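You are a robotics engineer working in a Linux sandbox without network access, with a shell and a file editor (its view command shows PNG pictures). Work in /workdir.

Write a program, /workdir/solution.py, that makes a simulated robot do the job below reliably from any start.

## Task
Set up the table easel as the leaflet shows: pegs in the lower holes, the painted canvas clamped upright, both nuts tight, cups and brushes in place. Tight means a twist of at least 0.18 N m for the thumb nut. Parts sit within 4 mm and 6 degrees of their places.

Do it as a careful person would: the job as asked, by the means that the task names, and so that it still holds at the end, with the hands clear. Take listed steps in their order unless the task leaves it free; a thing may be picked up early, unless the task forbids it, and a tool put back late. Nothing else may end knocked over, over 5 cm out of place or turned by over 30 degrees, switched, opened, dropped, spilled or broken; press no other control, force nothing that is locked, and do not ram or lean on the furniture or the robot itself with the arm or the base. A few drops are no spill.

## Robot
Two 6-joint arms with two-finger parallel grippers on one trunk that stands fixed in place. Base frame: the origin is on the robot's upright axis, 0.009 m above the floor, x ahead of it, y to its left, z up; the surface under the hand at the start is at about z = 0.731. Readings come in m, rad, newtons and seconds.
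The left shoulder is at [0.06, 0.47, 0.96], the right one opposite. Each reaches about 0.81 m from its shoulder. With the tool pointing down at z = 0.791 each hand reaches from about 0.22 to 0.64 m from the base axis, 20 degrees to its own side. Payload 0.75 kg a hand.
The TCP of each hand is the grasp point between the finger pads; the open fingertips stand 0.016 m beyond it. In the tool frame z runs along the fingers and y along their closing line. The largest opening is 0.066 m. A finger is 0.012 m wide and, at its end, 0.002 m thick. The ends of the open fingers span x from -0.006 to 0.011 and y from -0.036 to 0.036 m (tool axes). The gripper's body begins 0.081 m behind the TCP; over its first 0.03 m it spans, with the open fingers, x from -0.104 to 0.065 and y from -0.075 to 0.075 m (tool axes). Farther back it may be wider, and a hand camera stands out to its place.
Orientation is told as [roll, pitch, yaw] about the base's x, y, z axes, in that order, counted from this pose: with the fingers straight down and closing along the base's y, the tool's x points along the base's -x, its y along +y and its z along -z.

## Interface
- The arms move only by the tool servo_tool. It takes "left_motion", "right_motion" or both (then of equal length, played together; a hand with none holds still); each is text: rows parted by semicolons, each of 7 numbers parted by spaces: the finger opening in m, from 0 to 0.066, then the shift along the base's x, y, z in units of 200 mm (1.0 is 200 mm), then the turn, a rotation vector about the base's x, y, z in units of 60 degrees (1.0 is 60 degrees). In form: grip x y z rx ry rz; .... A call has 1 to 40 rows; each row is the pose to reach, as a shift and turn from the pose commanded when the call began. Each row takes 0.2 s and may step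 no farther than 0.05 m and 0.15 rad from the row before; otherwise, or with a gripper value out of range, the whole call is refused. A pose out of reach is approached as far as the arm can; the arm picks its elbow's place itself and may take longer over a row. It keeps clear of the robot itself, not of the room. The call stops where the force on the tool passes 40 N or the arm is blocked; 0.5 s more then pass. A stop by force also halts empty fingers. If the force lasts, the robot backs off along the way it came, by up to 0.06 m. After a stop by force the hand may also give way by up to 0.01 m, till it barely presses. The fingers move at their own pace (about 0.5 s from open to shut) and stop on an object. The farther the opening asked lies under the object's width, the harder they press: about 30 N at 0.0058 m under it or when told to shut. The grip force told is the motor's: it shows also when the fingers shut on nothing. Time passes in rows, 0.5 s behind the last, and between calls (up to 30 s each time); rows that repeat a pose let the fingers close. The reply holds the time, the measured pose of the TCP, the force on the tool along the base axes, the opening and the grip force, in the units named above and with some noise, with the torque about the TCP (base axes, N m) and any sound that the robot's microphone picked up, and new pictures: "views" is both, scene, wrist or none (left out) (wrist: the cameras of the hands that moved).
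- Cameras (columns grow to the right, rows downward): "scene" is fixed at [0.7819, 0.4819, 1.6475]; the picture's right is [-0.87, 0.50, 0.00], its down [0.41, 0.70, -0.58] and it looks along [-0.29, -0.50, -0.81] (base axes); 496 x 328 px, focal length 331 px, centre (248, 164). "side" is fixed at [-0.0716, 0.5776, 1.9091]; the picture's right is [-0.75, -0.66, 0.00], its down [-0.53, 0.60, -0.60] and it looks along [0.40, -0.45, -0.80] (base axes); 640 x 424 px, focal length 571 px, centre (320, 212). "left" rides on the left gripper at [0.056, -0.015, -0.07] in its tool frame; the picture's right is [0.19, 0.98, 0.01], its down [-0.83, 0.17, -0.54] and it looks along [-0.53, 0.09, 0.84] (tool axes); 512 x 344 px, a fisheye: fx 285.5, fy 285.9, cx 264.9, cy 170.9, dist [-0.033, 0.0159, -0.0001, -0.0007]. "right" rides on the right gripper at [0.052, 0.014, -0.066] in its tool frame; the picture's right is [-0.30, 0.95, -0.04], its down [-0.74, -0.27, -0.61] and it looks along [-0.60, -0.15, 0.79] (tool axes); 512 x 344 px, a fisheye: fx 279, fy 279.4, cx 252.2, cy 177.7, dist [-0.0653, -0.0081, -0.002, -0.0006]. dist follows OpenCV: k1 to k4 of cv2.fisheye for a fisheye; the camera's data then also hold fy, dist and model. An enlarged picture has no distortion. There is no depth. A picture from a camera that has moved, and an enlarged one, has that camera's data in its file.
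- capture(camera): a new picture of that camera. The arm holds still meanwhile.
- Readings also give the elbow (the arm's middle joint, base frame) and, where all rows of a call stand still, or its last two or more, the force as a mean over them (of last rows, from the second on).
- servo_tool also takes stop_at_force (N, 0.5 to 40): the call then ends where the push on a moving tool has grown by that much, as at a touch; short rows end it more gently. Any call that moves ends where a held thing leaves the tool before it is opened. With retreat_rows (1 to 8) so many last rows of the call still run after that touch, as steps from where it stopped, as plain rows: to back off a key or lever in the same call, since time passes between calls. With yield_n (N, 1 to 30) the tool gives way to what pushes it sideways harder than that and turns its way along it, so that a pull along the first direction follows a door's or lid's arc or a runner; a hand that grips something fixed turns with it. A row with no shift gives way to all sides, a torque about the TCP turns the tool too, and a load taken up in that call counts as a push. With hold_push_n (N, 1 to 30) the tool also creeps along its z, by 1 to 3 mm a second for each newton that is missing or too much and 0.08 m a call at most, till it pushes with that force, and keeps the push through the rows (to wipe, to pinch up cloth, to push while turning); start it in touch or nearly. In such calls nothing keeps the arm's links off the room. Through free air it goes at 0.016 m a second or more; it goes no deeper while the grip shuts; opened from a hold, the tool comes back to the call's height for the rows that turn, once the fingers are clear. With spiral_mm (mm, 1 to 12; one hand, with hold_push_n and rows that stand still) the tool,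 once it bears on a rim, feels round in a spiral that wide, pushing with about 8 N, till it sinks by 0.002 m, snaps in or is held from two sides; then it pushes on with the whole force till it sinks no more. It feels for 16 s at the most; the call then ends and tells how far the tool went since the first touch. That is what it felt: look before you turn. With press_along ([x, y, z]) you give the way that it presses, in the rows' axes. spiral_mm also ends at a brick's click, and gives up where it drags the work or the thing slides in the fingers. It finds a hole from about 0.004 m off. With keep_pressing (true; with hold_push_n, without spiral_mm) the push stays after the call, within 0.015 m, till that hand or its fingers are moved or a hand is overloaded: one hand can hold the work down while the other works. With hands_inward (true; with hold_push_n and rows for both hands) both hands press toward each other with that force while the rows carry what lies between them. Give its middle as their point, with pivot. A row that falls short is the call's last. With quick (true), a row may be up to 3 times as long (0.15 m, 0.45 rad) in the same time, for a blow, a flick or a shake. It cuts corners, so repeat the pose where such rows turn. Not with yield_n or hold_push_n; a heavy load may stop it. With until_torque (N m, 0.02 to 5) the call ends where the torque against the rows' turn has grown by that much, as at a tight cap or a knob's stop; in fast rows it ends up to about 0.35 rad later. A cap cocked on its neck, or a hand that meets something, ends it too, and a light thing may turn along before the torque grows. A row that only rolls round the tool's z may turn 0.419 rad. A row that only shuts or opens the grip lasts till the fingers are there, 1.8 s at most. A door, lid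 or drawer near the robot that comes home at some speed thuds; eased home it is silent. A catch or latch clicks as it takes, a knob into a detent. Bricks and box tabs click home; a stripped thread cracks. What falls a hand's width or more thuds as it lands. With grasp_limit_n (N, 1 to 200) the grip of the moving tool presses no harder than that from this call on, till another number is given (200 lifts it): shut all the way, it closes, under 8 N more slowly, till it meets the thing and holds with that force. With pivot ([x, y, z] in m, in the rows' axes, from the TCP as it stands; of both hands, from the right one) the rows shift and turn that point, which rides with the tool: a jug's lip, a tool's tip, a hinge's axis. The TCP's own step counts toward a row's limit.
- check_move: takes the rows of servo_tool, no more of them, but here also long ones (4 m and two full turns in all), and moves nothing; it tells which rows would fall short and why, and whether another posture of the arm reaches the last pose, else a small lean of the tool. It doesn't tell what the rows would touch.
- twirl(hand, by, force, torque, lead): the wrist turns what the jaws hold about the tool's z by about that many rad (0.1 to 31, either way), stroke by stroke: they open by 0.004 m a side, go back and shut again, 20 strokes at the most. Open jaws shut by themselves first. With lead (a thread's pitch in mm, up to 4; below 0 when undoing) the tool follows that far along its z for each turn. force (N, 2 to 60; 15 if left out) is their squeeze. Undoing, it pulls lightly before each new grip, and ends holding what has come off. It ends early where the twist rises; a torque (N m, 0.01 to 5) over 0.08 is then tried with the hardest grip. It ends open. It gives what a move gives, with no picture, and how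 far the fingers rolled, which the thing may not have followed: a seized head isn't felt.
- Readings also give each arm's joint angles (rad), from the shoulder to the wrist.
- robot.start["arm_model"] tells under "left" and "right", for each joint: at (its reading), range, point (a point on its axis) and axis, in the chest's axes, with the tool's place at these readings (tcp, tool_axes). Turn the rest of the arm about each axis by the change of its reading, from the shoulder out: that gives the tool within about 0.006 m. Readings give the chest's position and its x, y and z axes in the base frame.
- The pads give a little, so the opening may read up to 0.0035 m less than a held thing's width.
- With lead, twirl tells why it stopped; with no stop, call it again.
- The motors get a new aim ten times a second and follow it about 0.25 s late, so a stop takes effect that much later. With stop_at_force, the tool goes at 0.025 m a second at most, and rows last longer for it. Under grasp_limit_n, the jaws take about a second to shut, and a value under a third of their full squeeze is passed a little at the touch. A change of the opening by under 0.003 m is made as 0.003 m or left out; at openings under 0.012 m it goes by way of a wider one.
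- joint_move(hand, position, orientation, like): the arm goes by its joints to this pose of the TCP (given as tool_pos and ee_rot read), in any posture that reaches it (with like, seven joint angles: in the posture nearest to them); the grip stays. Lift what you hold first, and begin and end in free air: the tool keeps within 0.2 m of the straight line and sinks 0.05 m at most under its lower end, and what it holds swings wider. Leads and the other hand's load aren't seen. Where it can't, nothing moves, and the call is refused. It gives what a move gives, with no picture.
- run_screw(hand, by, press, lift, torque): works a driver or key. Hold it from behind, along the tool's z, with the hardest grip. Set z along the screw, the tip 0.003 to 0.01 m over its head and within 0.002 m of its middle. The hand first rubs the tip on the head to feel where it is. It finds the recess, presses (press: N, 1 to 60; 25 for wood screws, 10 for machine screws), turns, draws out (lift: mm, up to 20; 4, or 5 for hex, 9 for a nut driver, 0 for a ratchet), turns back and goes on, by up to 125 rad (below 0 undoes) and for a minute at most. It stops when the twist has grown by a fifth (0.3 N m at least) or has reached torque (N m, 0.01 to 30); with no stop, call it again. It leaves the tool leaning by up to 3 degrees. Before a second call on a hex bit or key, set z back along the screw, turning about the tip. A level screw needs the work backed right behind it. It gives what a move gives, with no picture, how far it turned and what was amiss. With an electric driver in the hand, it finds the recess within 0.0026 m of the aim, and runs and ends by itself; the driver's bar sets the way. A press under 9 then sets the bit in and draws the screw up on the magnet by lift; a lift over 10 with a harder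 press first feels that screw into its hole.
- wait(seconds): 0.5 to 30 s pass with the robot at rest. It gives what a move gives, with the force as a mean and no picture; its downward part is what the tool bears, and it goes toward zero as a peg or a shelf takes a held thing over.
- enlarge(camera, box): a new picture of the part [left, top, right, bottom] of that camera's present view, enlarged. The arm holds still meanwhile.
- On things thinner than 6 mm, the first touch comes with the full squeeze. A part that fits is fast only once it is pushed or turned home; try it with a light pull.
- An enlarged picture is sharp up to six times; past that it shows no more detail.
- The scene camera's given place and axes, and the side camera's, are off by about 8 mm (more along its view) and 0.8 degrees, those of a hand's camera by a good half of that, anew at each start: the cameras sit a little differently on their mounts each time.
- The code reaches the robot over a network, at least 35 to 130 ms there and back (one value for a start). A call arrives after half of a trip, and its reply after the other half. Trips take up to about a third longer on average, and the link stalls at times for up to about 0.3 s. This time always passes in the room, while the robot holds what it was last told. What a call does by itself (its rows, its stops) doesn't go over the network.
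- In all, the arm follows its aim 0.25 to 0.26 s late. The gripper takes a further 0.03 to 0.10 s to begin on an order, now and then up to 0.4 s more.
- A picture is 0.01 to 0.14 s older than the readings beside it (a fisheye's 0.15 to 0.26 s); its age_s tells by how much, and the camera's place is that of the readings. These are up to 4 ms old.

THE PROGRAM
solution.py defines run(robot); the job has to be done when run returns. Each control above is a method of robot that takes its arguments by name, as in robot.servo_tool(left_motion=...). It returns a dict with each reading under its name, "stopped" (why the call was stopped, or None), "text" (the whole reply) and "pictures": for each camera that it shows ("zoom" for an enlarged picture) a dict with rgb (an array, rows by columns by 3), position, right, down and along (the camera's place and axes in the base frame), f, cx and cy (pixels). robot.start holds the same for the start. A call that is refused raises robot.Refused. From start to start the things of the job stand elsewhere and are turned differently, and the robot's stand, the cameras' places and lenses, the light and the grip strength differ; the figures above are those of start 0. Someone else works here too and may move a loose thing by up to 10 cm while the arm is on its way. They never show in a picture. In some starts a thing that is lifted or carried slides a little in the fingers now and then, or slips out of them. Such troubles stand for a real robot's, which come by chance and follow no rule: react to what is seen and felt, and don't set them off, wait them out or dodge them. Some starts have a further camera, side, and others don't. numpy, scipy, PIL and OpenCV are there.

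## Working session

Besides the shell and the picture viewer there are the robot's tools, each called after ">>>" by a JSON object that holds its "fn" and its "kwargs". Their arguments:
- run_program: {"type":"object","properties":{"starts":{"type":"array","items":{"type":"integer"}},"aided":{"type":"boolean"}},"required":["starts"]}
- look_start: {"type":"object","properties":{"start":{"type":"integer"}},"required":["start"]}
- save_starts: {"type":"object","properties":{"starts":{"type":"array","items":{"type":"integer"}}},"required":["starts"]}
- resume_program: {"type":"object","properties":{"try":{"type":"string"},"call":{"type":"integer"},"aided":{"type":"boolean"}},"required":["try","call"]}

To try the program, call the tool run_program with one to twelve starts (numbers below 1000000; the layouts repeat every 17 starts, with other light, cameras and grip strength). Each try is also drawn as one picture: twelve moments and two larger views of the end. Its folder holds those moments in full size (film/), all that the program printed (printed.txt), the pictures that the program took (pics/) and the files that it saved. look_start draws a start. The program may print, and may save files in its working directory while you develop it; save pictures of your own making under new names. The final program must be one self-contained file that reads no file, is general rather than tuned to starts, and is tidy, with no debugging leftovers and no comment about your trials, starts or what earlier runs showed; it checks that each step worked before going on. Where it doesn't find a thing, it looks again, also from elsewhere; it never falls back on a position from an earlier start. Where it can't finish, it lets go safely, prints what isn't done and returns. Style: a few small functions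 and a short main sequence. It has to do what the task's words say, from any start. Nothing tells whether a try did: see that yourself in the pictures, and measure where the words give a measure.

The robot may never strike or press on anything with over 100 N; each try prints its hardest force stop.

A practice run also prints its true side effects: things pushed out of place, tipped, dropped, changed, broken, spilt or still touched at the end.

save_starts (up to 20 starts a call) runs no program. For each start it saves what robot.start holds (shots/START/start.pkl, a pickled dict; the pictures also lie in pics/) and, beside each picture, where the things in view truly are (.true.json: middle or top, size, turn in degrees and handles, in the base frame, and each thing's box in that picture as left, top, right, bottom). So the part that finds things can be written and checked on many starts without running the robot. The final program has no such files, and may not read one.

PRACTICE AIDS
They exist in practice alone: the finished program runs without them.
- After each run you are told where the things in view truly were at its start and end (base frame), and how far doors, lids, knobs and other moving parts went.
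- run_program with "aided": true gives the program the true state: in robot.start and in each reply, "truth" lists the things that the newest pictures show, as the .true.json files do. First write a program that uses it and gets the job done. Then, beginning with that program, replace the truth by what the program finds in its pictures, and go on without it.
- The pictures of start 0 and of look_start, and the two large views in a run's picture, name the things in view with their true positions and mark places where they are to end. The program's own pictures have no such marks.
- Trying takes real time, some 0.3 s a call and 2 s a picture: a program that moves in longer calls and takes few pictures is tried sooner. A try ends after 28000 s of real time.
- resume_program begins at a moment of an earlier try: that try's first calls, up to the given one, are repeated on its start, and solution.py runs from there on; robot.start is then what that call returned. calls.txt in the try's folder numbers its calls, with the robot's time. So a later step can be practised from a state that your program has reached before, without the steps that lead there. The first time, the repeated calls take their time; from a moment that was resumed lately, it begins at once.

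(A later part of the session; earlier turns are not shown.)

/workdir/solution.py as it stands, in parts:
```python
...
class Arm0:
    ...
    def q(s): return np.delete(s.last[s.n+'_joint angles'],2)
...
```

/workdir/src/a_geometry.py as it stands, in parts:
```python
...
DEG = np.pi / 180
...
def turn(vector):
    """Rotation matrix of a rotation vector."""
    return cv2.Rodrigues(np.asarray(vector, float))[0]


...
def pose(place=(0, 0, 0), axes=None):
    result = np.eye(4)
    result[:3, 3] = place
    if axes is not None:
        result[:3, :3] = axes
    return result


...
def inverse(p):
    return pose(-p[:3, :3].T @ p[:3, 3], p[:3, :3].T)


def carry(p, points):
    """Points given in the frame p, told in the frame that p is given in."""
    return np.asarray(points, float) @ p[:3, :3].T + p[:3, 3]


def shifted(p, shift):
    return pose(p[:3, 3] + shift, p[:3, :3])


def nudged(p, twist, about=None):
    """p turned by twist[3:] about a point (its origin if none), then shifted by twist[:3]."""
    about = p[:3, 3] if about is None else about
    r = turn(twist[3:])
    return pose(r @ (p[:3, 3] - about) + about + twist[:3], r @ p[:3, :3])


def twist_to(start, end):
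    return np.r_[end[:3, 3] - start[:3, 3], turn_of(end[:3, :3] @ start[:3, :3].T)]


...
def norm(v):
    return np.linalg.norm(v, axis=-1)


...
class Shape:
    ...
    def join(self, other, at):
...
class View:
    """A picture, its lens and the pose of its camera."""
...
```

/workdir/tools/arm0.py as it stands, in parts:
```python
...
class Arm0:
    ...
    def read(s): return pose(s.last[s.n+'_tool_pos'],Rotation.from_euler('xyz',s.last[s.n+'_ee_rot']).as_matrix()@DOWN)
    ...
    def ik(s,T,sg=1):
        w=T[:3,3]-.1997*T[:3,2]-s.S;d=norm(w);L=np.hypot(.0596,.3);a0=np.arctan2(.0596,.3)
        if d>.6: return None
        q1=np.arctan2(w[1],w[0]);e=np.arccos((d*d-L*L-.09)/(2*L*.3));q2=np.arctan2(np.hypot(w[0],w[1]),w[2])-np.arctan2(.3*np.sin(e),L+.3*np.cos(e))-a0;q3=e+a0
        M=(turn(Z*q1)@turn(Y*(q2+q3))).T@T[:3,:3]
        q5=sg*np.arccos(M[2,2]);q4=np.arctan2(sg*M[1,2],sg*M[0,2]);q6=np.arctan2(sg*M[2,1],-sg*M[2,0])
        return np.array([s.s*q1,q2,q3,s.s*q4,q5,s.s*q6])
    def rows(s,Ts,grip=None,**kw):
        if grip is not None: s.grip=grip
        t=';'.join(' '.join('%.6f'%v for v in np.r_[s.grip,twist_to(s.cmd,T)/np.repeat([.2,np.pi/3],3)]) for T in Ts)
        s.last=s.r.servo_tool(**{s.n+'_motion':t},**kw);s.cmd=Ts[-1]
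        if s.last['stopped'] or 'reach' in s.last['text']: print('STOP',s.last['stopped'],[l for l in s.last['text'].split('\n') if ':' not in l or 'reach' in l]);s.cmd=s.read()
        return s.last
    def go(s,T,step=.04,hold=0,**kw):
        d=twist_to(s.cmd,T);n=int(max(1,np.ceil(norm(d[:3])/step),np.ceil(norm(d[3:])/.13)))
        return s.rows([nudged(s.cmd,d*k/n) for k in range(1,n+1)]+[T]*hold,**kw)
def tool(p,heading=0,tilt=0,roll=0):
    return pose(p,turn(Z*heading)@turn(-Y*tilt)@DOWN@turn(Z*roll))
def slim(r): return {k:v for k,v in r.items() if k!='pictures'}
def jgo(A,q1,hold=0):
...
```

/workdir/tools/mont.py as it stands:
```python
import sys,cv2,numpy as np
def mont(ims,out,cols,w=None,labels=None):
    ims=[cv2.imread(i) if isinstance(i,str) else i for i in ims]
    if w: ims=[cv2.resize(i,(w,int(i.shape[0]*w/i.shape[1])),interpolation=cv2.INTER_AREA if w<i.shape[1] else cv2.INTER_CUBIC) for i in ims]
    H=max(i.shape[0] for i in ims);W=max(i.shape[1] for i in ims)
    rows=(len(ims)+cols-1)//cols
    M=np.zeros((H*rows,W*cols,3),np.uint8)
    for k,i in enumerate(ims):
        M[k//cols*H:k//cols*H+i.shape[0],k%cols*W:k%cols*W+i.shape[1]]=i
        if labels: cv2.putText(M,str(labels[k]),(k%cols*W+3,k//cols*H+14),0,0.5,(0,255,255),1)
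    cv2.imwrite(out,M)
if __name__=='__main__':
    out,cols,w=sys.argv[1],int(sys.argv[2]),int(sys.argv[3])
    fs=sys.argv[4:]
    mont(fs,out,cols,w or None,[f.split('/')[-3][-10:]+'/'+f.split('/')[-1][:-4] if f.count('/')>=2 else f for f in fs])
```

```bash
cd /workdir && cat src/a_geometry.py tools/arm0.py > solution.py && cat >> solution.py <<'EOF'
import pickle
np.set_printoptions(precision=1,suppress=True,linewidth=170)
def run(robot):
    t0=time.time();log=[];n='right'
    A=Arm0(robot,n)
    T=tool([.42,-.1,.93],0,0)
    A.last=robot.joint_move(hand=n,position=T[:3,3].tolist(),orientation=[0,0,0]);A.cmd=T
    T=tool([.42,-.1,.93],.3,.5);A.go(T)
    def rec(tag): log.append((tag,A.cmd.copy(),slim(A.last)))
    for k in range(5): A.rows([T]);rec('hold')
    for k in range(3): A.last=robot.wait(seconds=2);rec('wait')
    for ax,st in((Y,.0005),(Z,.001),(X,.001)):
        for sg in(1,-1):
            for k in range(14): A.rows([shifted(A.cmd,ax*st*sg)]);rec('step')
    pickle.dump(log,open('log.pkl','wb'))
    # gripper pictures
    B=Arm0(robot,'left');T=tool([.35,.25,1.05],0,0)
    B.last=robot.joint_move(hand='left',position=T[:3,3].tolist(),orientation=[0,0,0]);B.cmd=T
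    out=[]
    jgo(A,A.ik(tool([.36,-.14,.95],0,0)))
    jgo(B,B.ik(tool([.37,.12,1.11],-np.pi/2,1.35,np.pi)))
    def snap():
        robot.wait(seconds=.5);r=robot.capture(camera='left');z=robot.enlarge(camera='left',box=[84,0,428,344]);out.append((slim(r),r['pictures']['left'],z['pictures']['zoom']))
    for g,roll in((.066,0),(.02,0),(.02,np.pi/2),(.066,np.pi/2),(.066,np.pi),(.066,-np.pi/2)):
        A.grip=g;jgo(A,A.ik(tool([.36,-.14,.95],0,0,-roll+0*np.pi)),hold=3) if abs(roll)<3 else jgo(A,A.ik(tool([.36,-.14,.95],0,0,-3.0)),hold=3)
        snap()
    pickle.dump(out,open('grip.pkl','wb'))
    print(time.time()-t0,A.last['time_s'])
EOF
python - <<'EOF'
exec(open('/workdir/solution.py').read())
class R: start=pickle.load(open('/workdir/shots/0/start.pkl','rb'))
A=Arm0(R,'right');B=Arm0(R,'left')
print(B.ik(tool([.35,.25,1.05])),B.ik(tool([.37,.12,1.11],-np.pi/2,1.35,np.pi)),B.ik(tool([.37,.12,1.11],-np.pi/2,1.35,np.pi),-1),B.ik(tool([.37,.12,1.0],-np.pi/2,1.1,0)))
for r in(0,np.pi/2,3,-np.pi/2): print(A.ik(tool([.36,-.14,.95],0,0,-r)))
EOF
```

```text
[ 0.6  0.   1.6 -0.   1.5  0.6] [0.5 0.  1.9 1.5 1.1 1.3] [ 0.5  0.   1.9 -1.6 -1.1 -1.9] [ 0.5  0.1  2.   1.4  0.9 -1.9]
[0.8 0.3 1.5 0.  1.3 0.8]
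[ 0.8  0.3  1.5  0.   1.3 -0.7]
[ 0.8  0.3  1.5  0.   1.3 -2.2]
[0.8 0.3 1.5 0.  1.3 2.4]
```

```bash
cd /workdir && sed -i 's/tool(\[.37,.12,1.11\],-np.pi\/2,1.35,np.pi)/tool([.37,.06,1.15],-np.pi\/2,1.6,np.pi)/' solution.py && grep -n "1.15" solution.py
```

```text
283:    jgo(B,B.ik(tool([.37,.06,1.15],-np.pi/2,1.6,np.pi)))
```

>>> {"fn": "run_program", "kwargs": {"starts": [0]}}

```text
start 0: the program ran to its end; ended at 114 s after 124 calls; force stops 0; side effects: none; picture: runs/012_start0/film.png
truly, at the start (base frame, m): easel base middle [0.469, -0.031, 0.768], turned -83.0 degrees; easel upright middle [0.635, 0.056, 0.854], turned 87.0 degrees; rest peg middle [0.364, -0.325, 0.754], turned -155.0 degrees; easel upright middle [0.603, -0.083, 0.854], turned 98.0 degrees; rest peg middle [0.355, 0.012, 0.754], turned 116.0 degrees; cross rail middle [0.375, 0.284, 0.744], turned 65.0 degrees; picture ledge middle [0.467, 0.24, 0.747], turned 76.0 degrees; top clamp middle [0.567, 0.263, 0.747], turned -106.0 degrees; head rail middle [0.663, 0.224, 0.743], turned -98.0 degrees; painted canvas middle [0.623, -0.319, 0.787], turned 87.0 degrees; dipper cup middle [0.415, -0.284, 0.756], turned 107.0 degrees; dipper cup middle [0.499, -0.517, 0.75], turned -92.0 degrees; blue stencil brush middle [0.53, -0.293, 0.797], turned -135.0 degrees; green stencil brush middle [0.514, -0.401, 0.792], turned -108.0 degrees; yellow stencil brush middle [0.503, -0.238, 0.787], turned -61.0 degrees; thumb nut middle [0.336, -0.142, 0.744], turned -28.0 degrees
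truly, at the end (base frame, m): easel base middle [0.469, -0.031, 0.768], turned -83.0 degrees; easel upright middle [0.635, 0.056, 0.854], turned 87.0 degrees; rest peg middle [0.364, -0.325, 0.754], turned -155.0 degrees; easel upright middle [0.603, -0.083, 0.854], turned 98.0 degrees; rest peg middle [0.355, 0.012, 0.754], turned 116.0 degrees; cross rail middle [0.375, 0.284, 0.744], turned 65.0 degrees; picture ledge middle [0.467, 0.24, 0.747], turned 76.0 degrees; top clamp middle [0.567, 0.263, 0.747], turned -106.0 degrees; head rail middle [0.663, 0.224, 0.743], turned -98.0 degrees; painted canvas middle [0.623, -0.319, 0.787], turned 87.0 degrees; dipper cup middle [0.415, -0.284, 0.756], turned 107.0 degrees; dipper cup middle [0.499, -0.517, 0.75], turned -92.0 degrees; blue stencil brush middle [0.53, -0.293, 0.797], turned -135.0 degrees; green stencil brush middle [0.514, -0.401, 0.792], turned -108.0 degrees; yellow stencil brush middle [0.503, -0.238, 0.787], turned -61.0 degrees; thumb nut middle [0.336, -0.142, 0.744], turned -28.0 degrees
104.19482135772705 112.7
```

```bash
cd /workdir && cat > tmp/f1.py <<'EOF'
exec(open('/workdir/runs/012_start0/solution.py').read())
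class R: start=pickle.load(open('/workdir/shots/0/start.pkl','rb'))
A=Arm0(R,'right')
log=pickle.load(open('runs/012_start0/log.pkl','rb'));T0=log[0][1];q0=A.ik(T0)
for i,(tag,T,r) in enumerate(log[:64]):
    A.last=r
    print(tag[0],'c',((A.ik(T)-q0)*1000).round().astype(int),'r',((A.ik(A.read())-q0)*1000).round(1),((T[:3,3]-T0[:3,3])*1000).round(1),((A.read()[:3,3]-T0[:3,3])*1000).round(1)) if i<24 or i%2==0 else 0
import sys;sys.path[:0]=['tools']
from mont import mont
G=pickle.load(open('runs/012_start0/grip.pkl','rb'))
mont([g[2]['rgb'][...,::-1].copy() for g in G],'tmp/m.png',3,600)
EOF
python tmp/f1.py
```

```text
h c [0 0 0 0 0 0] r [-2.9 31.2  1.3  5.6  3.3 -5.1] [0. 0. 0.] [ -0.8  -2.5 -16.9]
h c [0 0 0 0 0 0] r [-2.9 31.2  1.3  5.6  3.3 -5.1] [0. 0. 0.] [ -0.8  -2.5 -16.9]
h c [0 0 0 0 0 0] r [-2.9 31.2  1.3  5.6  3.3 -5.1] [0. 0. 0.] [ -0.8  -2.5 -16.9]
h c [0 0 0 0 0 0] r [-2.9 31.2  1.3  5.6  3.3 -5.1] [0. 0. 0.] [ -0.8  -2.5 -16.9]
h c [0 0 0 0 0 0] r [-2.9 31.2  1.3  5.6  3.3 -5.1] [0. 0. 0.] [ -0.8  -2.5 -16.9]
w c [0 0 0 0 0 0] r [-2.9 31.2  1.3  5.6  3.3 -5.1] [0. 0. 0.] [ -0.8  -2.5 -16.9]
w c [0 0 0 0 0 0] r [-2.9 31.2  1.3  5.6  3.3 -5.1] [0. 0. 0.] [ -0.8  -2.5 -16.9]
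w c [0 0 0 0 0 0] r [-2.9 31.2  1.3  5.6  3.3 -5.1] [0. 0. 0.] [ -0.8  -2.5 -16.9]
s c [ 1  1 -2  0  1  0] r [-2.9 31.2  1.3  5.6  3.3 -5.1] [0.  0.5 0. ] [ -0.8  -2.5 -16.9]
s c [ 1  2 -4  0  2  1] r [-2.9 31.2  1.3  5.6  3.3 -5.1] [0. 1. 0.] [ -0.8  -2.5 -16.9]
s c [ 2  4 -6  0  3  1] r [-2.9 31.2  1.3  5.6  3.3 -5.1] [0.  1.5 0. ] [ -0.8  -2.5 -16.9]
s c [ 3  5 -8  0  4  2] r [-1.  31.8 -0.   5.1  4.6 -3.3] [0. 2. 0.] [ -1.3  -1.8 -16.8]
s c [ 4  6 -9  0  4  2] r [-0.7 31.7 -0.3  5.1  5.  -3.1] [0.  2.5 0. ] [ -1.4  -1.7 -16.7]
s c [  4   7 -11   0   5   3] r [-0.7 31.7 -0.3  5.1  5.  -3.1] [0. 3. 0.] [ -1.4  -1.7 -16.7]
s c [  5   8 -13   0   6   3] r [-0.7 31.7 -0.3  5.1  5.  -3.1] [0.  3.5 0. ] [ -1.4  -1.7 -16.7]
s c [  6  10 -15   0   7   4] r [ 2.3 31.6  0.5  5.5  3.9 -0.6] [0. 4. 0.] [ -2.6  -0.6 -16.9]
s c [  6  11 -17  -1   8   4] r [ 2.1 31.8  0.2  5.6  3.9 -0.8] [0.  4.5 0. ] [ -2.5  -0.6 -16.9]
s c [  7  12 -19  -1   9   5] r [ 3.2 31.8  0.3  5.2  4.3  0.5] [0. 5. 0.] [ -2.9  -0.3 -16.9]
s c [  8  13 -21  -1  10   5] r [ 3.2 32.3 -4.6  5.5  8.   1.8] [0.  5.5 0. ] [ -2.3   0.2 -15.7]
s c [  8  14 -23  -1  11   6] r [ 3.  32.3 -5.   5.7  8.3  1.4] [0. 6. 0.] [ -2.2   0.2 -15.6]
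s c [  9  16 -25  -1  12   6] r [ 3.  32.3 -5.   5.7  8.3  1.4] [0.  6.5 0. ] [ -2.2   0.2 -15.6]
s c [ 10  17 -27  -1  13   6] r [ 4.6 31.5 -8.7  3.5  9.5  3.1] [0. 7. 0.] [ -1.9   1.3 -13.9]
s c [  9  16 -25  -1  12   6] r [ 4.6 31.5 -8.7  3.5  9.5  3.1] [0.  6.5 0. ] [ -1.9   1.3 -13.9]
s c [  8  14 -23  -1  11   6] r [ 4.6 31.5 -8.7  3.5  9.5  3.1] [0. 6. 0.] [ -1.9   1.3 -13.9]
s c [  8  13 -21  -1  10   5] r [ 4.6 31.5 -8.7  3.5  9.5  3.1] [0.  5.5 0. ] [ -1.9   1.3 -13.9]
s c [  6  11 -17  -1   8   4] r [ 4.6 31.5 -8.7  3.5  9.5  3.1] [0.  4.5 0. ] [ -1.9   1.3 -13.9]
s c [  5   8 -13   0   6   3] r [ 4.7 31.4 -8.4  3.4  9.4  3.4] [0.  3.5 0. ] [ -2.    1.3 -13.9]
s c [ 4  6 -9  0  4  2] r [ 4.7 31.4 -8.4  3.4  9.4  3.4] [0.  2.5 0. ] [ -2.    1.3 -13.9]
s c [ 2  4 -6  0  3  1] r [ 4.4 31.  -7.9  4.3  8.4  0.8] [0.  1.5 0. ] [ -2.    1.3 -13.9]
s c [ 1  1 -2  0  1  0] r [ 2.8 32.3 -2.7  4.8  6.2  0.6] [0.  0.5 0. ] [ -2.3  -0.1 -16.2]
s c [ 0 -1 -2  1  3 -2] r [-0.3 29.   2.9  5.2  4.3 -3.6] [0. 0. 1.] [ -2.   -2.1 -16.4]
s c [ 0 -4 -5  3  8 -5] r [-0.8 27.3  2.5  7.   5.5 -7.7] [0. 0. 3.] [ -2.   -2.2 -15.5]
s c [ 0 -6 -8  5 13 -8] r [-0.1 24.9  3.   7.5 10.3 -7.9] [0. 0. 5.] [ -2.7  -2.8 -14.8]
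s c [  0  -9 -11   8  19 -11] r [  0.   23.8   1.3   9.7  17.8 -10.2] [0. 0. 7.] [ -3.2  -3.5 -14.2]
s c [  0 -11 -15  10  24 -14] r [  0.1  22.5  -3.1  11.8  23.2 -13.1] [0. 0. 9.] [ -3.   -3.2 -12.4]
s c [  0 -14 -18  12  30 -17] r [ -0.   20.3  -2.1  13.4  23.3 -17.3] [ 0.  0. 11.] [ -3.3  -3.3 -11.7]
s c [  0 -16 -22  14  35 -20] r [ -1.   17.4  -4.5  16.6  28.5 -21.8] [ 0.  0. 13.] [-3.2 -3.7 -9.9]
s c [  0 -16 -22  14  35 -20] r [ -1.1  12.6  -6.   18.   32.2 -22.7] [ 0.  0. 13.] [-3.2 -3.8 -7.2]
s c [  0 -14 -18  12  30 -17] r [ -1.1  12.6  -6.   18.   32.2 -22.7] [ 0.  0. 11.] [-3.2 -3.8 -7.2]
s c [  0 -11 -15  10  24 -14] r [ -1.5  13.3  -7.6  17.1  29.7 -19.9] [0. 0. 9.] [-2.5 -3.2 -6.8]
s c [  0  -9 -11   8  19 -11] r [ -1.   12.2  -5.1  12.2  18.7 -15.6] [0. 0. 7.] [-1.7 -2.  -6.2]
s c [ 0 -6 -8  5 13 -8] r [ -0.9  13.4  -7.5  11.6  17.7 -13.6] [0. 0. 5.] [-1.2 -1.3 -5.9]
s c [ 0 -4 -5  3  8 -5] r [-1.1 12.4 -3.1  8.4 11.7 -8.9] [0. 0. 3.] [-1.1 -1.5 -6.4]
s c [ 0 -1 -2  1  3 -2] r [-1.1 13.  -1.9  7.3  8.9 -6.7] [0. 0. 1.] [-1.  -1.4 -6.9]
```

View /workdir/tmp/m.png

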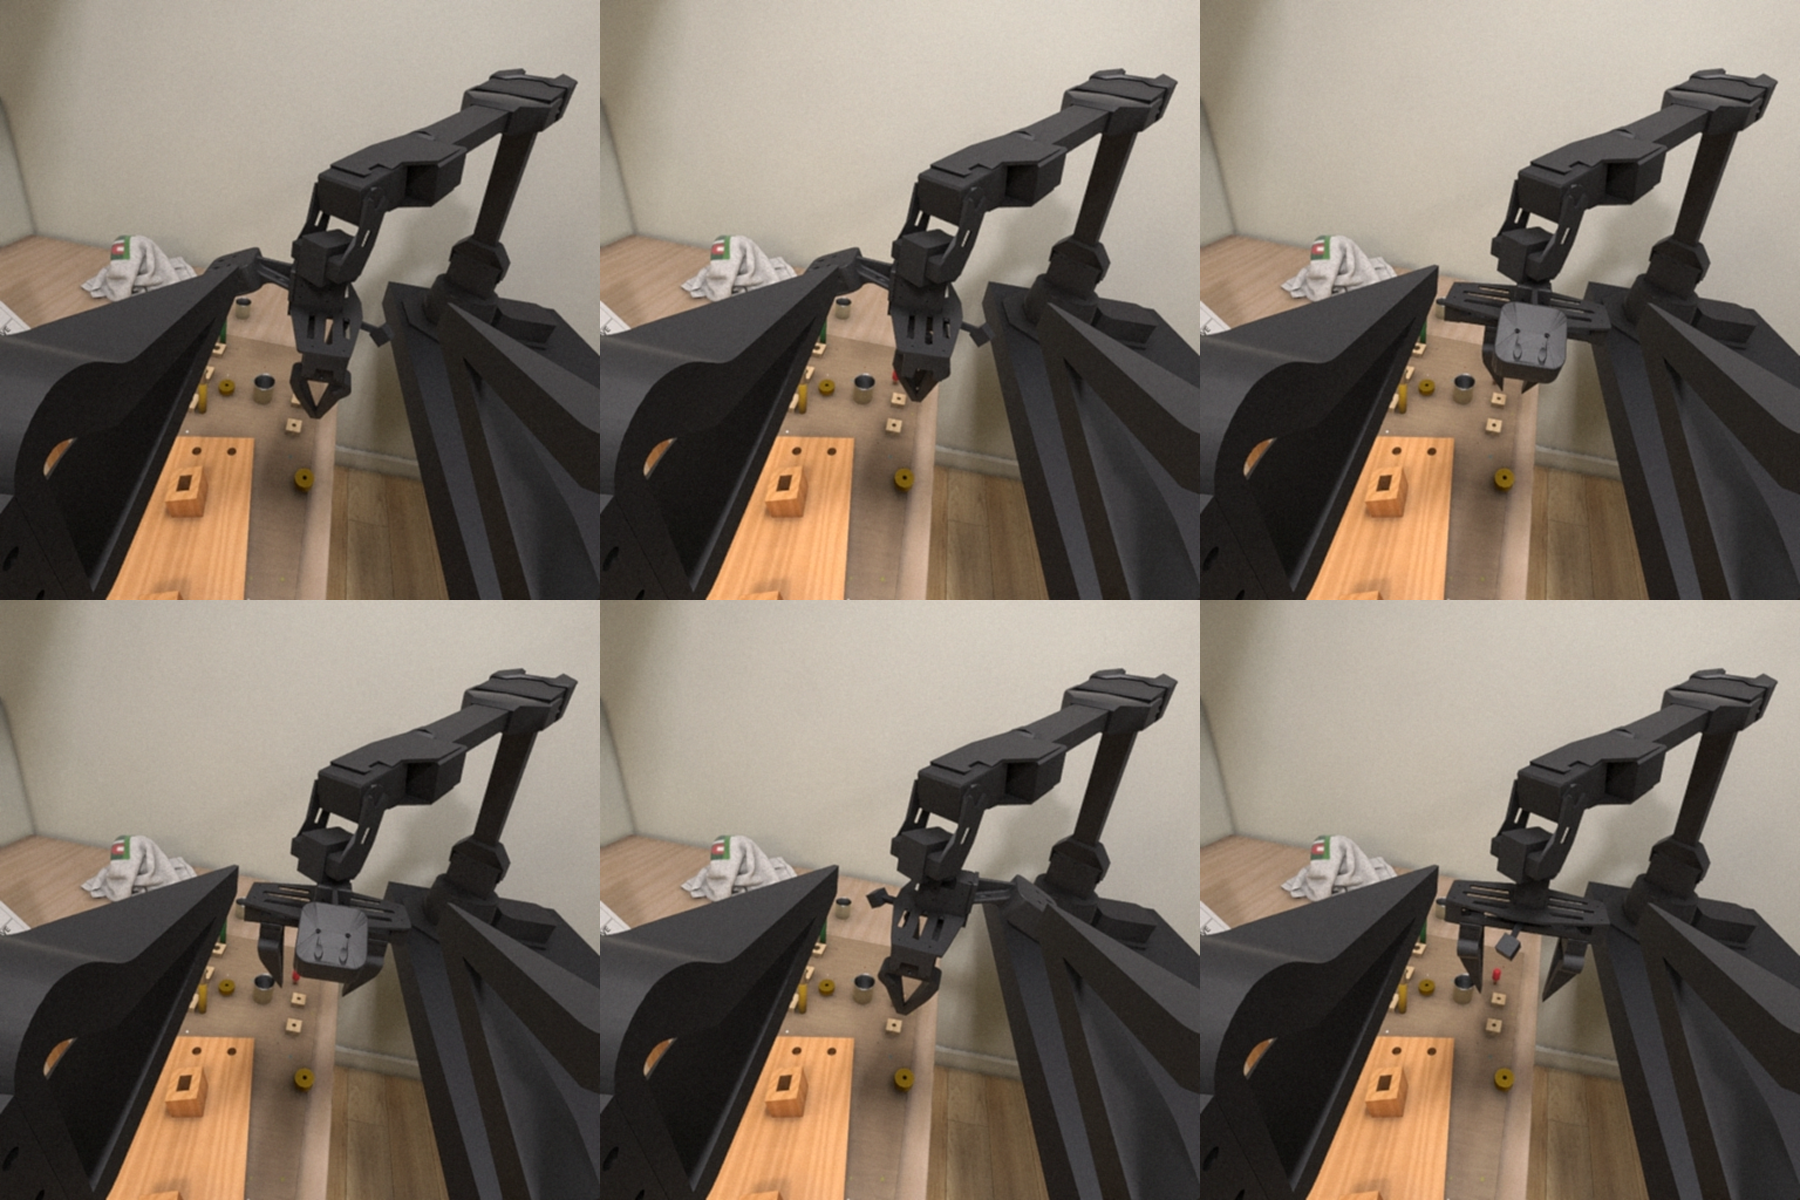

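```bash
cd /workdir && python tools/mont.py tmp/m.png 4 480 shots/{0,1,2,5,8,12}/pics/*_{left,right}.png && python - <<'EOF'
import sys,pickle;sys.path[:0]=['src']
from a_geometry import *
np.set_printoptions(precision=4,suppress=True,linewidth=170)
DOWN=np.diag([-1.,1,-1])
for s in (0,1,2,5,8,12):
    d=pickle.load(open(f'shots/{s}/start.pkl','rb'))
    for n in('left','right'):
        T=pose(d[n+'_tool_pos'],Rotation.from_euler('xyz',d[n+'_ee_rot']).as_matrix()@DOWN);M=inverse(T)@View(d['pictures'][n]).pose
        print(s,n,M[:3,3],M[:3,2],M[:3,0],(np.array(d[n+'_joint angles'])/(2*np.pi/4096)).round(1))
print([k for k in d]);print(d['arm_model']['left'])
EOF
```

```text
0 left [ 0.0553 -0.0152 -0.0709] [-0.5279  0.0918  0.8444] [0.1909 0.9815 0.0127] [ 691.7  203.4    0.   747.7    0.  1108.2  688.4]
0 right [ 0.0518  0.0147 -0.0671] [-0.5962 -0.1555  0.7876] [-0.3045  0.9516 -0.0426] [ 569.1   56.1    0.   917.9    0.  1084.1  566.5]
1 left [ 0.051 -0.009 -0.067] [-0.5887  0.1364  0.7967] [ 0.2016  0.9793 -0.0186] [ 641.5  423.1    0.   554.1    0.  1084.1  636.9]
1 right [ 0.0492  0.0102 -0.0661] [-0.6149 -0.2305  0.7542] [-0.2507  0.9639  0.0901] [  28.7  -84.1    0.  1129.7    0.  1011.7   26.1]
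2 left [ 0.0451 -0.0102 -0.0668] [-0.5485  0.1781  0.817 ] [0.3128 0.9498 0.0029] [ 681.2  123.9    0.   805.7    1.3 1129.7  679.3]
2 right [ 0.0532  0.0109 -0.0712] [-0.5382 -0.1323  0.8323] [-0.2923  0.9556 -0.0371] [ 576.9  103.7    0.   944.6    0.  1011.7  573.7]
5 left [ 0.0482 -0.0112 -0.0684] [-0.5429  0.2057  0.8142] [ 0.2081  0.9723 -0.1069] [ 736.   444.6    0.   524.8    2.  1091.3  731.4]
5 right [ 0.0473  0.0163 -0.0664] [-0.5162 -0.0935  0.8513] [-0.1738  0.9848  0.0027] [ 157.1   39.8    0.  1051.5    0.   967.4  155.8]
8 left [ 0.0511 -0.0118 -0.0695] [-0.5454  0.1477  0.825 ] [ 0.1929  0.98   -0.0479] [ 743.2  492.8    0.   419.8    0.  1146.7  738.6]
8 right [ 0.0497  0.0106 -0.0699] [-0.5209 -0.1357  0.8427] [-0.2104  0.9772  0.0272] [ 219.7   -4.6    0.  1088.     1.3  973.9  218.4]
12 left [ 0.0515 -0.0176 -0.0667] [-0.5273  0.2061  0.8243] [ 0.3555  0.9347 -0.0063] [615.4 303.8   0.  770.5   1.3 986.3 612.1]
12 right [ 0.0466  0.0159 -0.0714] [-0.648  -0.1123  0.7533] [-0.2196  0.9746 -0.0435] [ 425.7  -73.     0.  1032.     0.  1097.8  424.4]
['stopped', 'text', 'time_s', 'left_tool_pos', 'left_ee_rot', 'left_wrist_force', 'left_ft_torque', 'left_width', 'left_grasp_force', 'left_joint angles', 'left_elbow', 'right_tool_pos', 'right_ee_rot', 'right_wrist_force', 'right_ft_torque', 'right_width', 'right_grasp_force', 'right_joint angles', 'right_elbow', 'chest position', 'chest axes', 'pictures', 'arm_model']
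{'at': [0.94492, 0.46565, 0.0, 1.18072, 0.00105, 1.5125, 0.93846], 'range': [[-3.05433, 3.05433], [-1.81514, 1.22173], [0.0, 0.0], [0.03491, 3.10669], [-3.05433, 3.05433], [-1.8326, 2.19911], [-3.05433, 3.05433]], 'point': [[0.06, 0.47, -0.0481], [0.06, 0.47, 0.0], [0.06, 0.47, 0.0], [0.1701, 0.3177, 0.2413], [0.2869, 0.1561, 0.2262], [0.3453, 0.0753, 0.2187], [0.3442, 0.0767, 0.1139]], 'axis': [[0.0, 0.0, -1.0], [0.8104, 0.5858, 0.0], [0.0, 0.0, 0.0], [0.8104, 0.5858, 0.0], [-0.5842, 0.8081, 0.0755], [0.8104, 0.5859, -0.001], [0.0109, -0.0134, 0.9999]], 'slides': [False, False, False, False, False, False, False], 'tcp': [0.3432, 0.078, 0.019], 'tool_axes': [[-0.9999, 0.0056, 0.0102], [0.0057, 0.9999, 0.0133], [-0.0101, 0.0134, -0.9999]]}
```

View /workdir/tmp/m.png

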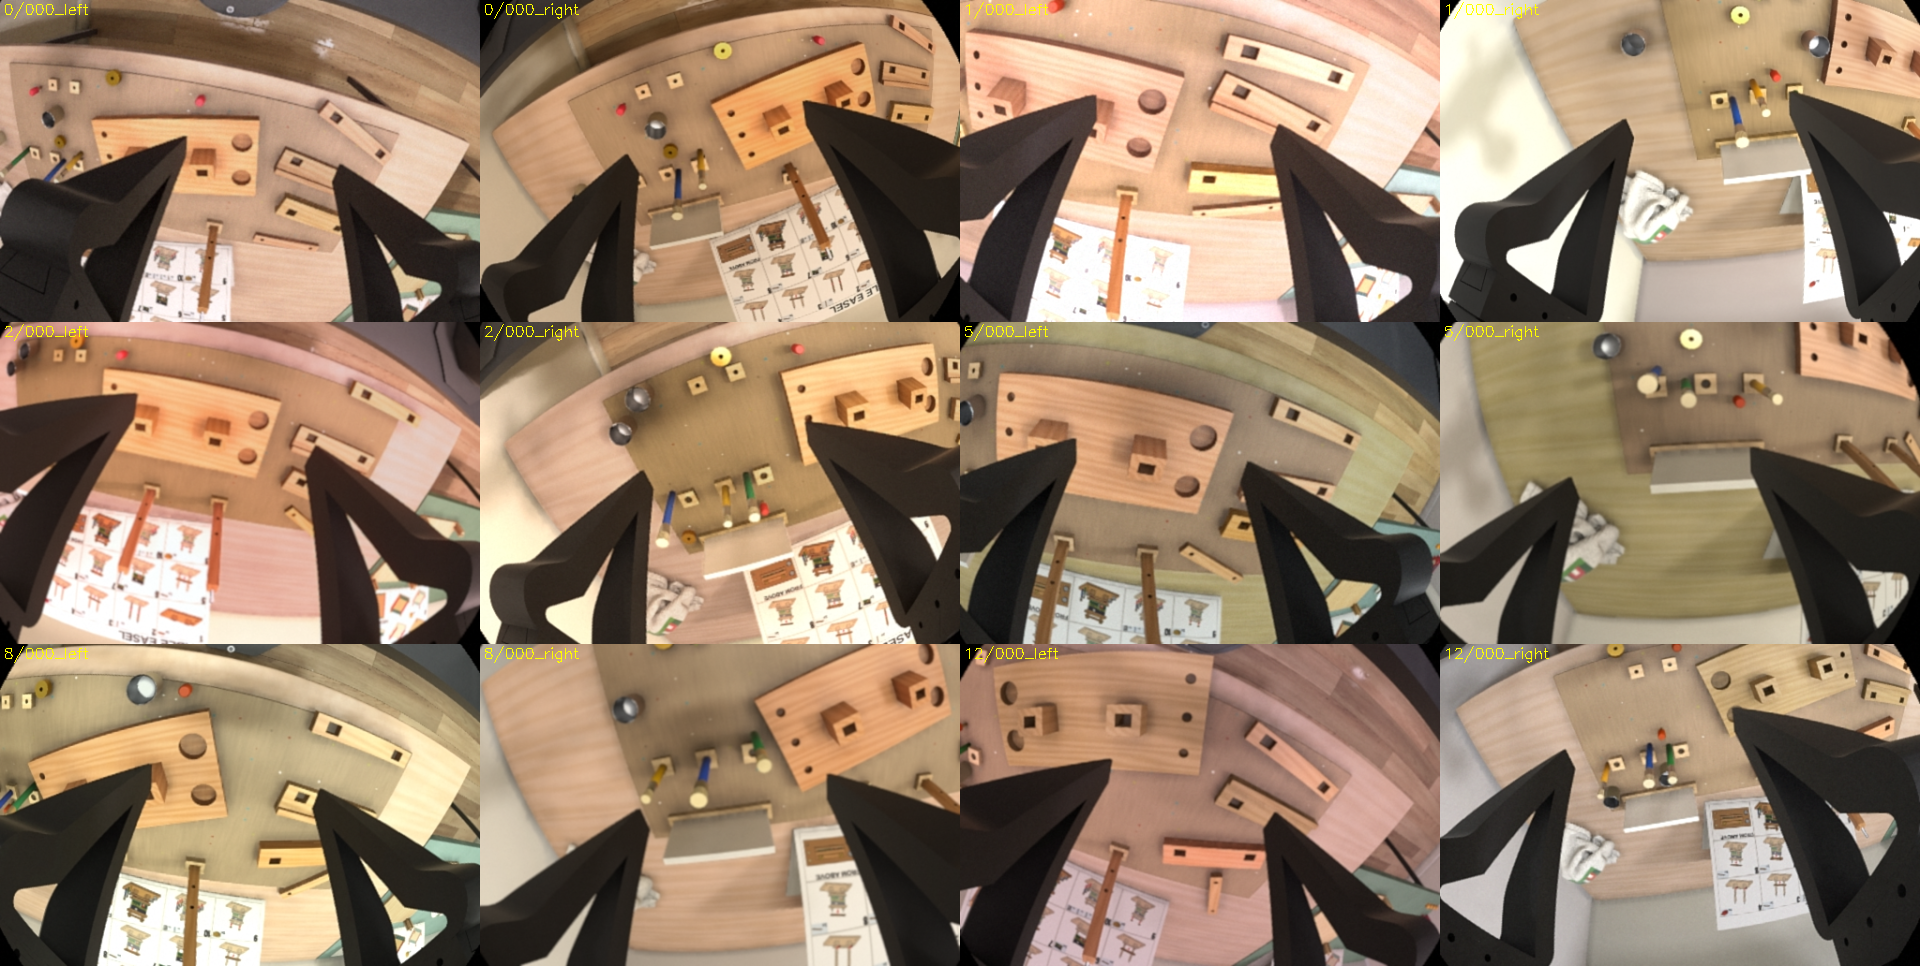

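```bash
cd /workdir && cat > tmp/f2.py <<'EOF'
exec(open('/workdir/runs/012_start0/solution.py').read())
class R: start=pickle.load(open('/workdir/shots/0/start.pkl','rb'))
A=Arm0(R,'right')
log=pickle.load(open('runs/012_start0/log.pkl','rb'))
Q=[];D=[]
for i,(tag,T,r) in enumerate(log):
    A.last=r;Q.append(A.q());D.append(A.ik(A.read())-A.q())
Q=np.array(Q);D=np.array(D)*1000
for j in range(6): print(j,np.unique((Q[:,j]*1000).round().astype(int)))
print(D.mean(0).round(2),D.std(0))
print(log[20][2]['text'])
G=pickle.load(open('runs/012_start0/grip.pkl','rb'))
print({k:v for k,v in G[0][1].items() if k!='rgb'})
np.set_printoptions(precision=6)
print(G[0][1]['position'],G[0][1]['right'],G[0][0]['left_tool_pos'])
EOF
python tmp/f2.py
```

```text
0 [883 885 887 888 890 892 894 895 897 899 901 902 904 908 909]
1 [361 365 367 368 370 372 374 375 377 379 380]
2 [1595 1597 1599 1600 1602 1606 1607 1611 1613 1614 1616 1618 1620 1621 1623 1625]
3 [-389 -387 -386 -384 -382 -380 -379 -377 -375 -374]
4 [792 794 796 798 799 801 803 805 806 808 810 812 813 815 817 820 824]
5 [791 792 794 799 801 803 805 806 808 810 812 813 815 817 819 820 822 824 826 829 831]
[-0.  -0.4  1.2 -1.  -1.5  1.3] [0.6 0.6 1.2 1.  1.3 1.3]
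time_s: 24.3
left_tool_pos: [0.2763, 0.0829, 1.0609]
left_ee_rot: [0.016, 0.007, -0.003]
left_wrist_force: [-0.3, -0.4, -1.2]
left_ft_torque: [-0.04, 0.01, 0.02]
left_width: 0.0661
left_grasp_force: 0.1
left_joint angles: [1.061, 0.312, 0.0, 1.147, 0.0, 1.7, 1.056]
left_elbow: [0.1331, 0.3401, 1.2269]
right_tool_pos: [0.4178, -0.0998, 0.9144]
right_ee_rot: [-0.018, -0.469, 0.305]
right_wrist_force: [-1.0, -1.4, -1.8]
right_ft_torque: [0.09, -0.07, 0.0]
right_width: 0.0661
right_grasp_force: 0.1
right_joint angles: [0.908, 0.379, 0.0, 1.618, -0.389, 0.798, 0.831]
right_elbow: [0.162, -0.3391, 1.217]
right joints allow a turn about the tool's z of: [2.094, -3.84]
chest position: [0.0, 0.0, 0.96]
chest axes: [[1.0, 0.0, 0.0], [0.0, 1.0, 0.0], [0.0, 0.0, 1.0]]
{'position': array([0.4, 0.1, 1.2]), 'right': array([-1. , -0. ,  0.2]), 'down': array([-0.2,  0.5, -0.8]), 'along': array([-0.1, -0.9, -0.5]), 'f': 285.5, 'cx': 264.9, 'cy': 170.9, 'fy': 285.9, 'dist': array([-0.,  0., -0., -0.]), 'model': 'fisheye', 'age_s': 0.231}Traceback (most recent call last):
  File "/workdir/tmp/f2.py", line 15, in <module>
    print(G[0][1]['position'],G[0][1]['right'],G[0][0]['left_tool_pos'])
                                               ~~~~~~~^^^^^^^^^^^^^^^^^
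KeyError: 'left_tool_pos'
```

```bash
cd /workdir && cat > src/c_arm.py <<'EOF'


# ---------------------------------------------------------------- arms

TOOL_DOWN = np.diag([-1.0, 1.0, -1.0])
UPPER_ARM, FOREARM, HAND = np.array([0.0596, 0.0, 0.3]), 0.3, 0.1997
LOWEST = np.array([-2.6, -1.6, 0.4, -2.95, 0.22, -2.97])
HIGHEST = np.array([2.6, 1.17, 2.9, 2.95, 2.1, 2.97])
WIDE_OPEN = 0.066
FREE_SIGHT = turn(-Y * 17 * DEG)        # the middle of what a hand camera sees past its fingers


def hinge(axis, angles, place=(0, 0, 0)):
    """Poses at one place, turned about the y (1) or z (2) axis by each of the angles."""
    poses = np.tile(pose(place), np.shape(angles) + (1, 1))
    a, b = (axis + 1) % 3, (axis + 2) % 3
    poses[..., a, a] = poses[..., b, b] = np.cos(angles)
    poses[..., b, a] = np.sin(angles)
    poses[..., a, b] = -np.sin(angles)
    return poses


def links(joints, shoulder):
    """Poses of the forearm, the wrist's two links and the tool."""
    q = np.moveaxis(np.asarray(joints), -1, 0)
    forearm = hinge(2, q[0], shoulder) @ hinge(1, q[1]) @ hinge(1, q[2], UPPER_ARM)
    fork = forearm @ hinge(2, q[3], Z * FOREARM)
    wrist = fork @ hinge(1, q[4])
    return forearm, fork, wrist, wrist @ hinge(2, q[5], Z * HAND)


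def joints_for(tools, shoulder):
    """Joints that give these tool poses, with the elbow up and the wrist bent forward."""
    wrist = tools[..., :3, 3] - HAND * tools[..., :3, 2] - shoulder
    upper, crank = norm(UPPER_ARM), np.arctan2(UPPER_ARM[0], UPPER_ARM[2])
    bend = np.arccos(np.clip((norm(wrist) ** 2 - upper ** 2 - FOREARM ** 2) / (2 * upper * FOREARM), -1, 1))
    waist = np.arctan2(wrist[..., 1], wrist[..., 0])
    lean = (np.arctan2(norm(wrist[..., :2]), wrist[..., 2]) - crank
            - np.arctan2(FOREARM * np.sin(bend), upper + FOREARM * np.cos(bend)))
    rest = hinge(1, -lean - bend - crank) @ hinge(2, -waist) @ tools
    return np.stack([waist, lean, bend + crank, np.arctan2(rest[..., 1, 2], rest[..., 0, 2]),
                     np.arccos(np.clip(rest[..., 2, 2], -1, 1)),
                     np.arctan2(rest[..., 2, 1], -rest[..., 2, 0])], -1)


def leeway(joints):
    """How far (rad) the joint nearest to a limit is from it."""
    return np.minimum(joints - LOWEST, HIGHEST - joints).min(-1)


def lag(joints, way):
    """How far each motor's aim lies from its joint while it moves that way: sag and friction."""
    elbow = 0.3 * np.sin(joints[1]) + 0.06 * np.cos(joints[1])
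    reach = elbow + 0.3 * np.sin(joints[1] + joints[2])
    sag = np.array([0, -0.003 - 0.032 * reach, -0.007, 0, -0.002, 0])
    friction = np.array([0.003, 0.002 + 0.023 * reach, 0.007, 0.003, 0.003, 0.003])
    return sag + way * friction


class Arm:
    """One arm. Its joints and poses are the true ones: the readings, corrected by calibrate()."""

    def __init__(self, robot, name):
        self.robot, self.name = robot, name
        self.side = 1 if name == "left" else -1
        self.told_shoulder = np.add(robot.start["chest position"], robot.start["arm_model"][name]["point"][1])
        self.reply = robot.start
        self.told_mount = inverse(self.told_tool()) @ View(robot.start["pictures"][name]).pose
        self.correct(np.zeros(15))
        self.way = np.zeros(6)
        self.aim = self.told_joints() + lag(self.joints, 0)
        self.opening = WIDE_OPEN
        self.load = None

    def correct(self, errors):
        """Take over the offsets of the joints (6), the shoulder (3) and the camera (6)."""
        self.offsets = errors[:6]
        self.shoulder = self.told_shoulder + errors[6:9]
        self.mount = nudged(self.told_mount, errors[9:])

    def reading(self, what):
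        return np.array(self.reply[f"{self.name}_{what}"])

    def told_tool(self):
        return pose(self.reading("tool_pos"), Rotation.from_euler("xyz", self.reading("ee_rot")).as_matrix() @ TOOL_DOWN)

    def told_joints(self):
        return joints_for(self.told_tool(), self.told_shoulder)

    @property
    def joints(self):
        return self.told_joints() + self.offsets

    @property
    def tool(self):
        return self.tool_at(self.joints)

    def tool_at(self, joints):
        return links(joints, self.shoulder)[-1]

    def solve(self, tools):
        return joints_for(np.asarray(tools), self.shoulder)

    def send(self, aims, **options):
        """Play motor aims as rows. Tells whether they ran to their end."""
        tools = links(np.array([self.aim, *aims]), self.told_shoulder)[-1]
        rows = [np.r_[self.opening, twist_to(tools[0], tool) / np.repeat([0.2, np.pi / 3], 3)] for tool in tools[1:]]
        text = "; ".join(" ".join(f"{value:.6f}" for value in row) for row in rows)
        self.reply = self.robot.servo_tool(**{f"{self.name}_motion": text}, **options)
        if self.reply["stopped"]:
            self.way = np.zeros(6)
            self.aim = self.told_joints() + lag(self.joints, 0)
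            return False
        self.aim = aims[-1]
        return True

    def aims_along(self, path):
        """Motor aims that lead the joints along a path in spite of sag and friction."""
        held, aim, aims = self.joints, self.aim, []
        for joints in path:
            moves = abs(joints - held) > 0.0012
            self.way = np.where(moves, np.sign(joints - held), self.way)
            aim = np.where(moves, joints - self.offsets + lag(joints, self.way), aim)
            held = np.where(moves, joints, held)
            aims.append(aim)
        return aims

    def in_rows(self, start, goals, step):
        """Joint values from start through the goals, no farther apart than step (m) at the tool."""
        rows = []
        for goal in goals:
            tools = self.tool_at(np.linspace(start, goal, 21))
            shift = norm(np.diff(tools[:, :3, 3], axis=0)).max()
            swing = np.sqrt((np.diff(tools[:, :3, :3], axis=0) ** 2).sum((1, 2)).max() / 2)
            count = int(20 * max(shift / step, swing / min(3.2 * step + 0.04, 0.145))) + 1
            rows += list(np.linspace(start, goal, count + 1)[1:])
            start = goal
        return rows

    def follow(self, path, step=0.04, **options):
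        """Move through a list of joint values."""
        aims = self.aims_along(self.in_rows(self.joints, path, step))
        aims = self.in_rows(self.aim, aims, 0.049)
        return all(self.send(aims[first:first + 20], **options) for first in range(0, len(aims), 20))

    def travel(self, path, step=0.04):
        """Move through free air, and learn from where the joints come to rest where the aims lie."""
        before = self.joints if len(path) == 1 else path[-2]
        done = self.follow(path, step)
        if done:
            moved = abs(path[-1] - before) > 0.02
            self.aim = self.aim + moved * (self.joints - path[-1])
        return done

    def line(self, goal, step=0.01):
        """Joint values along a straight way from the tool's present pose."""
        start = self.tool
        twist = twist_to(start, goal)
        count = int(max(norm(twist[:3]), 0.2 * norm(twist[3:])) / step) + 1
        return self.solve([nudged(start, twist * (k + 1) / count) for k in range(count)])

    def settle(self, goal, tip=(0, 0, 0), within=0.0007, tries=6):
        """Trim the aims until a point of the tool is where the goal has it."""
        for _ in range(tries):
            miss = norm(carry(goal, tip) - carry(self.tool, tip))
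            if miss < within and norm(twist_to(self.tool, goal)[3:]) < 0.02:
                return True
            error = self.solve(goal) - self.joints
            moves = abs(error) > 0.0015
            way = np.where(moves, np.sign(error), self.way)
            slack = lag(self.joints, way) - lag(self.joints, self.way)
            self.way = way
            self.send(self.in_rows(self.aim, [self.aim + moves * error + 0.7 * slack], 0.04))
        return False

    def grip(self, opening, **options):
        self.opening = opening
        self.send([self.aim] * 2, **options)

    def picture(self, box=None):
        """A picture from the hand camera, or an enlarged part of one, with the camera's true pose."""
        if box is None:
            view = View(self.robot.capture(camera=self.name)["pictures"][self.name])
        else:
            view = View(self.robot.enlarge(camera=self.name, box=[int(v) for v in box])["pictures"]["zoom"])
        view.arm, view.opening = self, float(self.reading("width"))
        view.told_joints = self.told_joints()
        return view
EOF
python - <<'EOF'
import pickle,numpy as np
np.set_printoptions(precision=7,suppress=True,linewidth=170)
G=pickle.load(open('/workdir/runs/012_start0/grip.pkl','rb'))
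print(G[0][0].keys(),G[0][0]['text'])
for k in(1,2): print({a:b for a,b in G[0][k].items() if a!='rgb'})
EOF
```

```text
dict_keys(['stopped', 'text', 'taken']) taken
{'position': array([0.3861, 0.131 , 1.1997]), 'right': array([-0.9803, -0.0043,  0.1975]), 'down': array([-0.1707,  0.5211, -0.8362]), 'along': array([-0.0993, -0.8535, -0.5116]), 'f': 285.5, 'cx': 264.9, 'cy': 170.9, 'fy': 285.9, 'dist': array([-0.033 ,  0.0159, -0.0001, -0.0007]), 'model': 'fisheye', 'age_s': 0.231}
{'position': array([0.3861, 0.131 , 1.1997]), 'right': array([-0.9803, -0.0043,  0.1975]), 'down': array([-0.1707,  0.5211, -0.8362]), 'along': array([-0.0993, -0.8535, -0.5116]), 'f': 302.2, 'cx': 274.0, 'cy': 253.5, 'age_s': 0.224}
```

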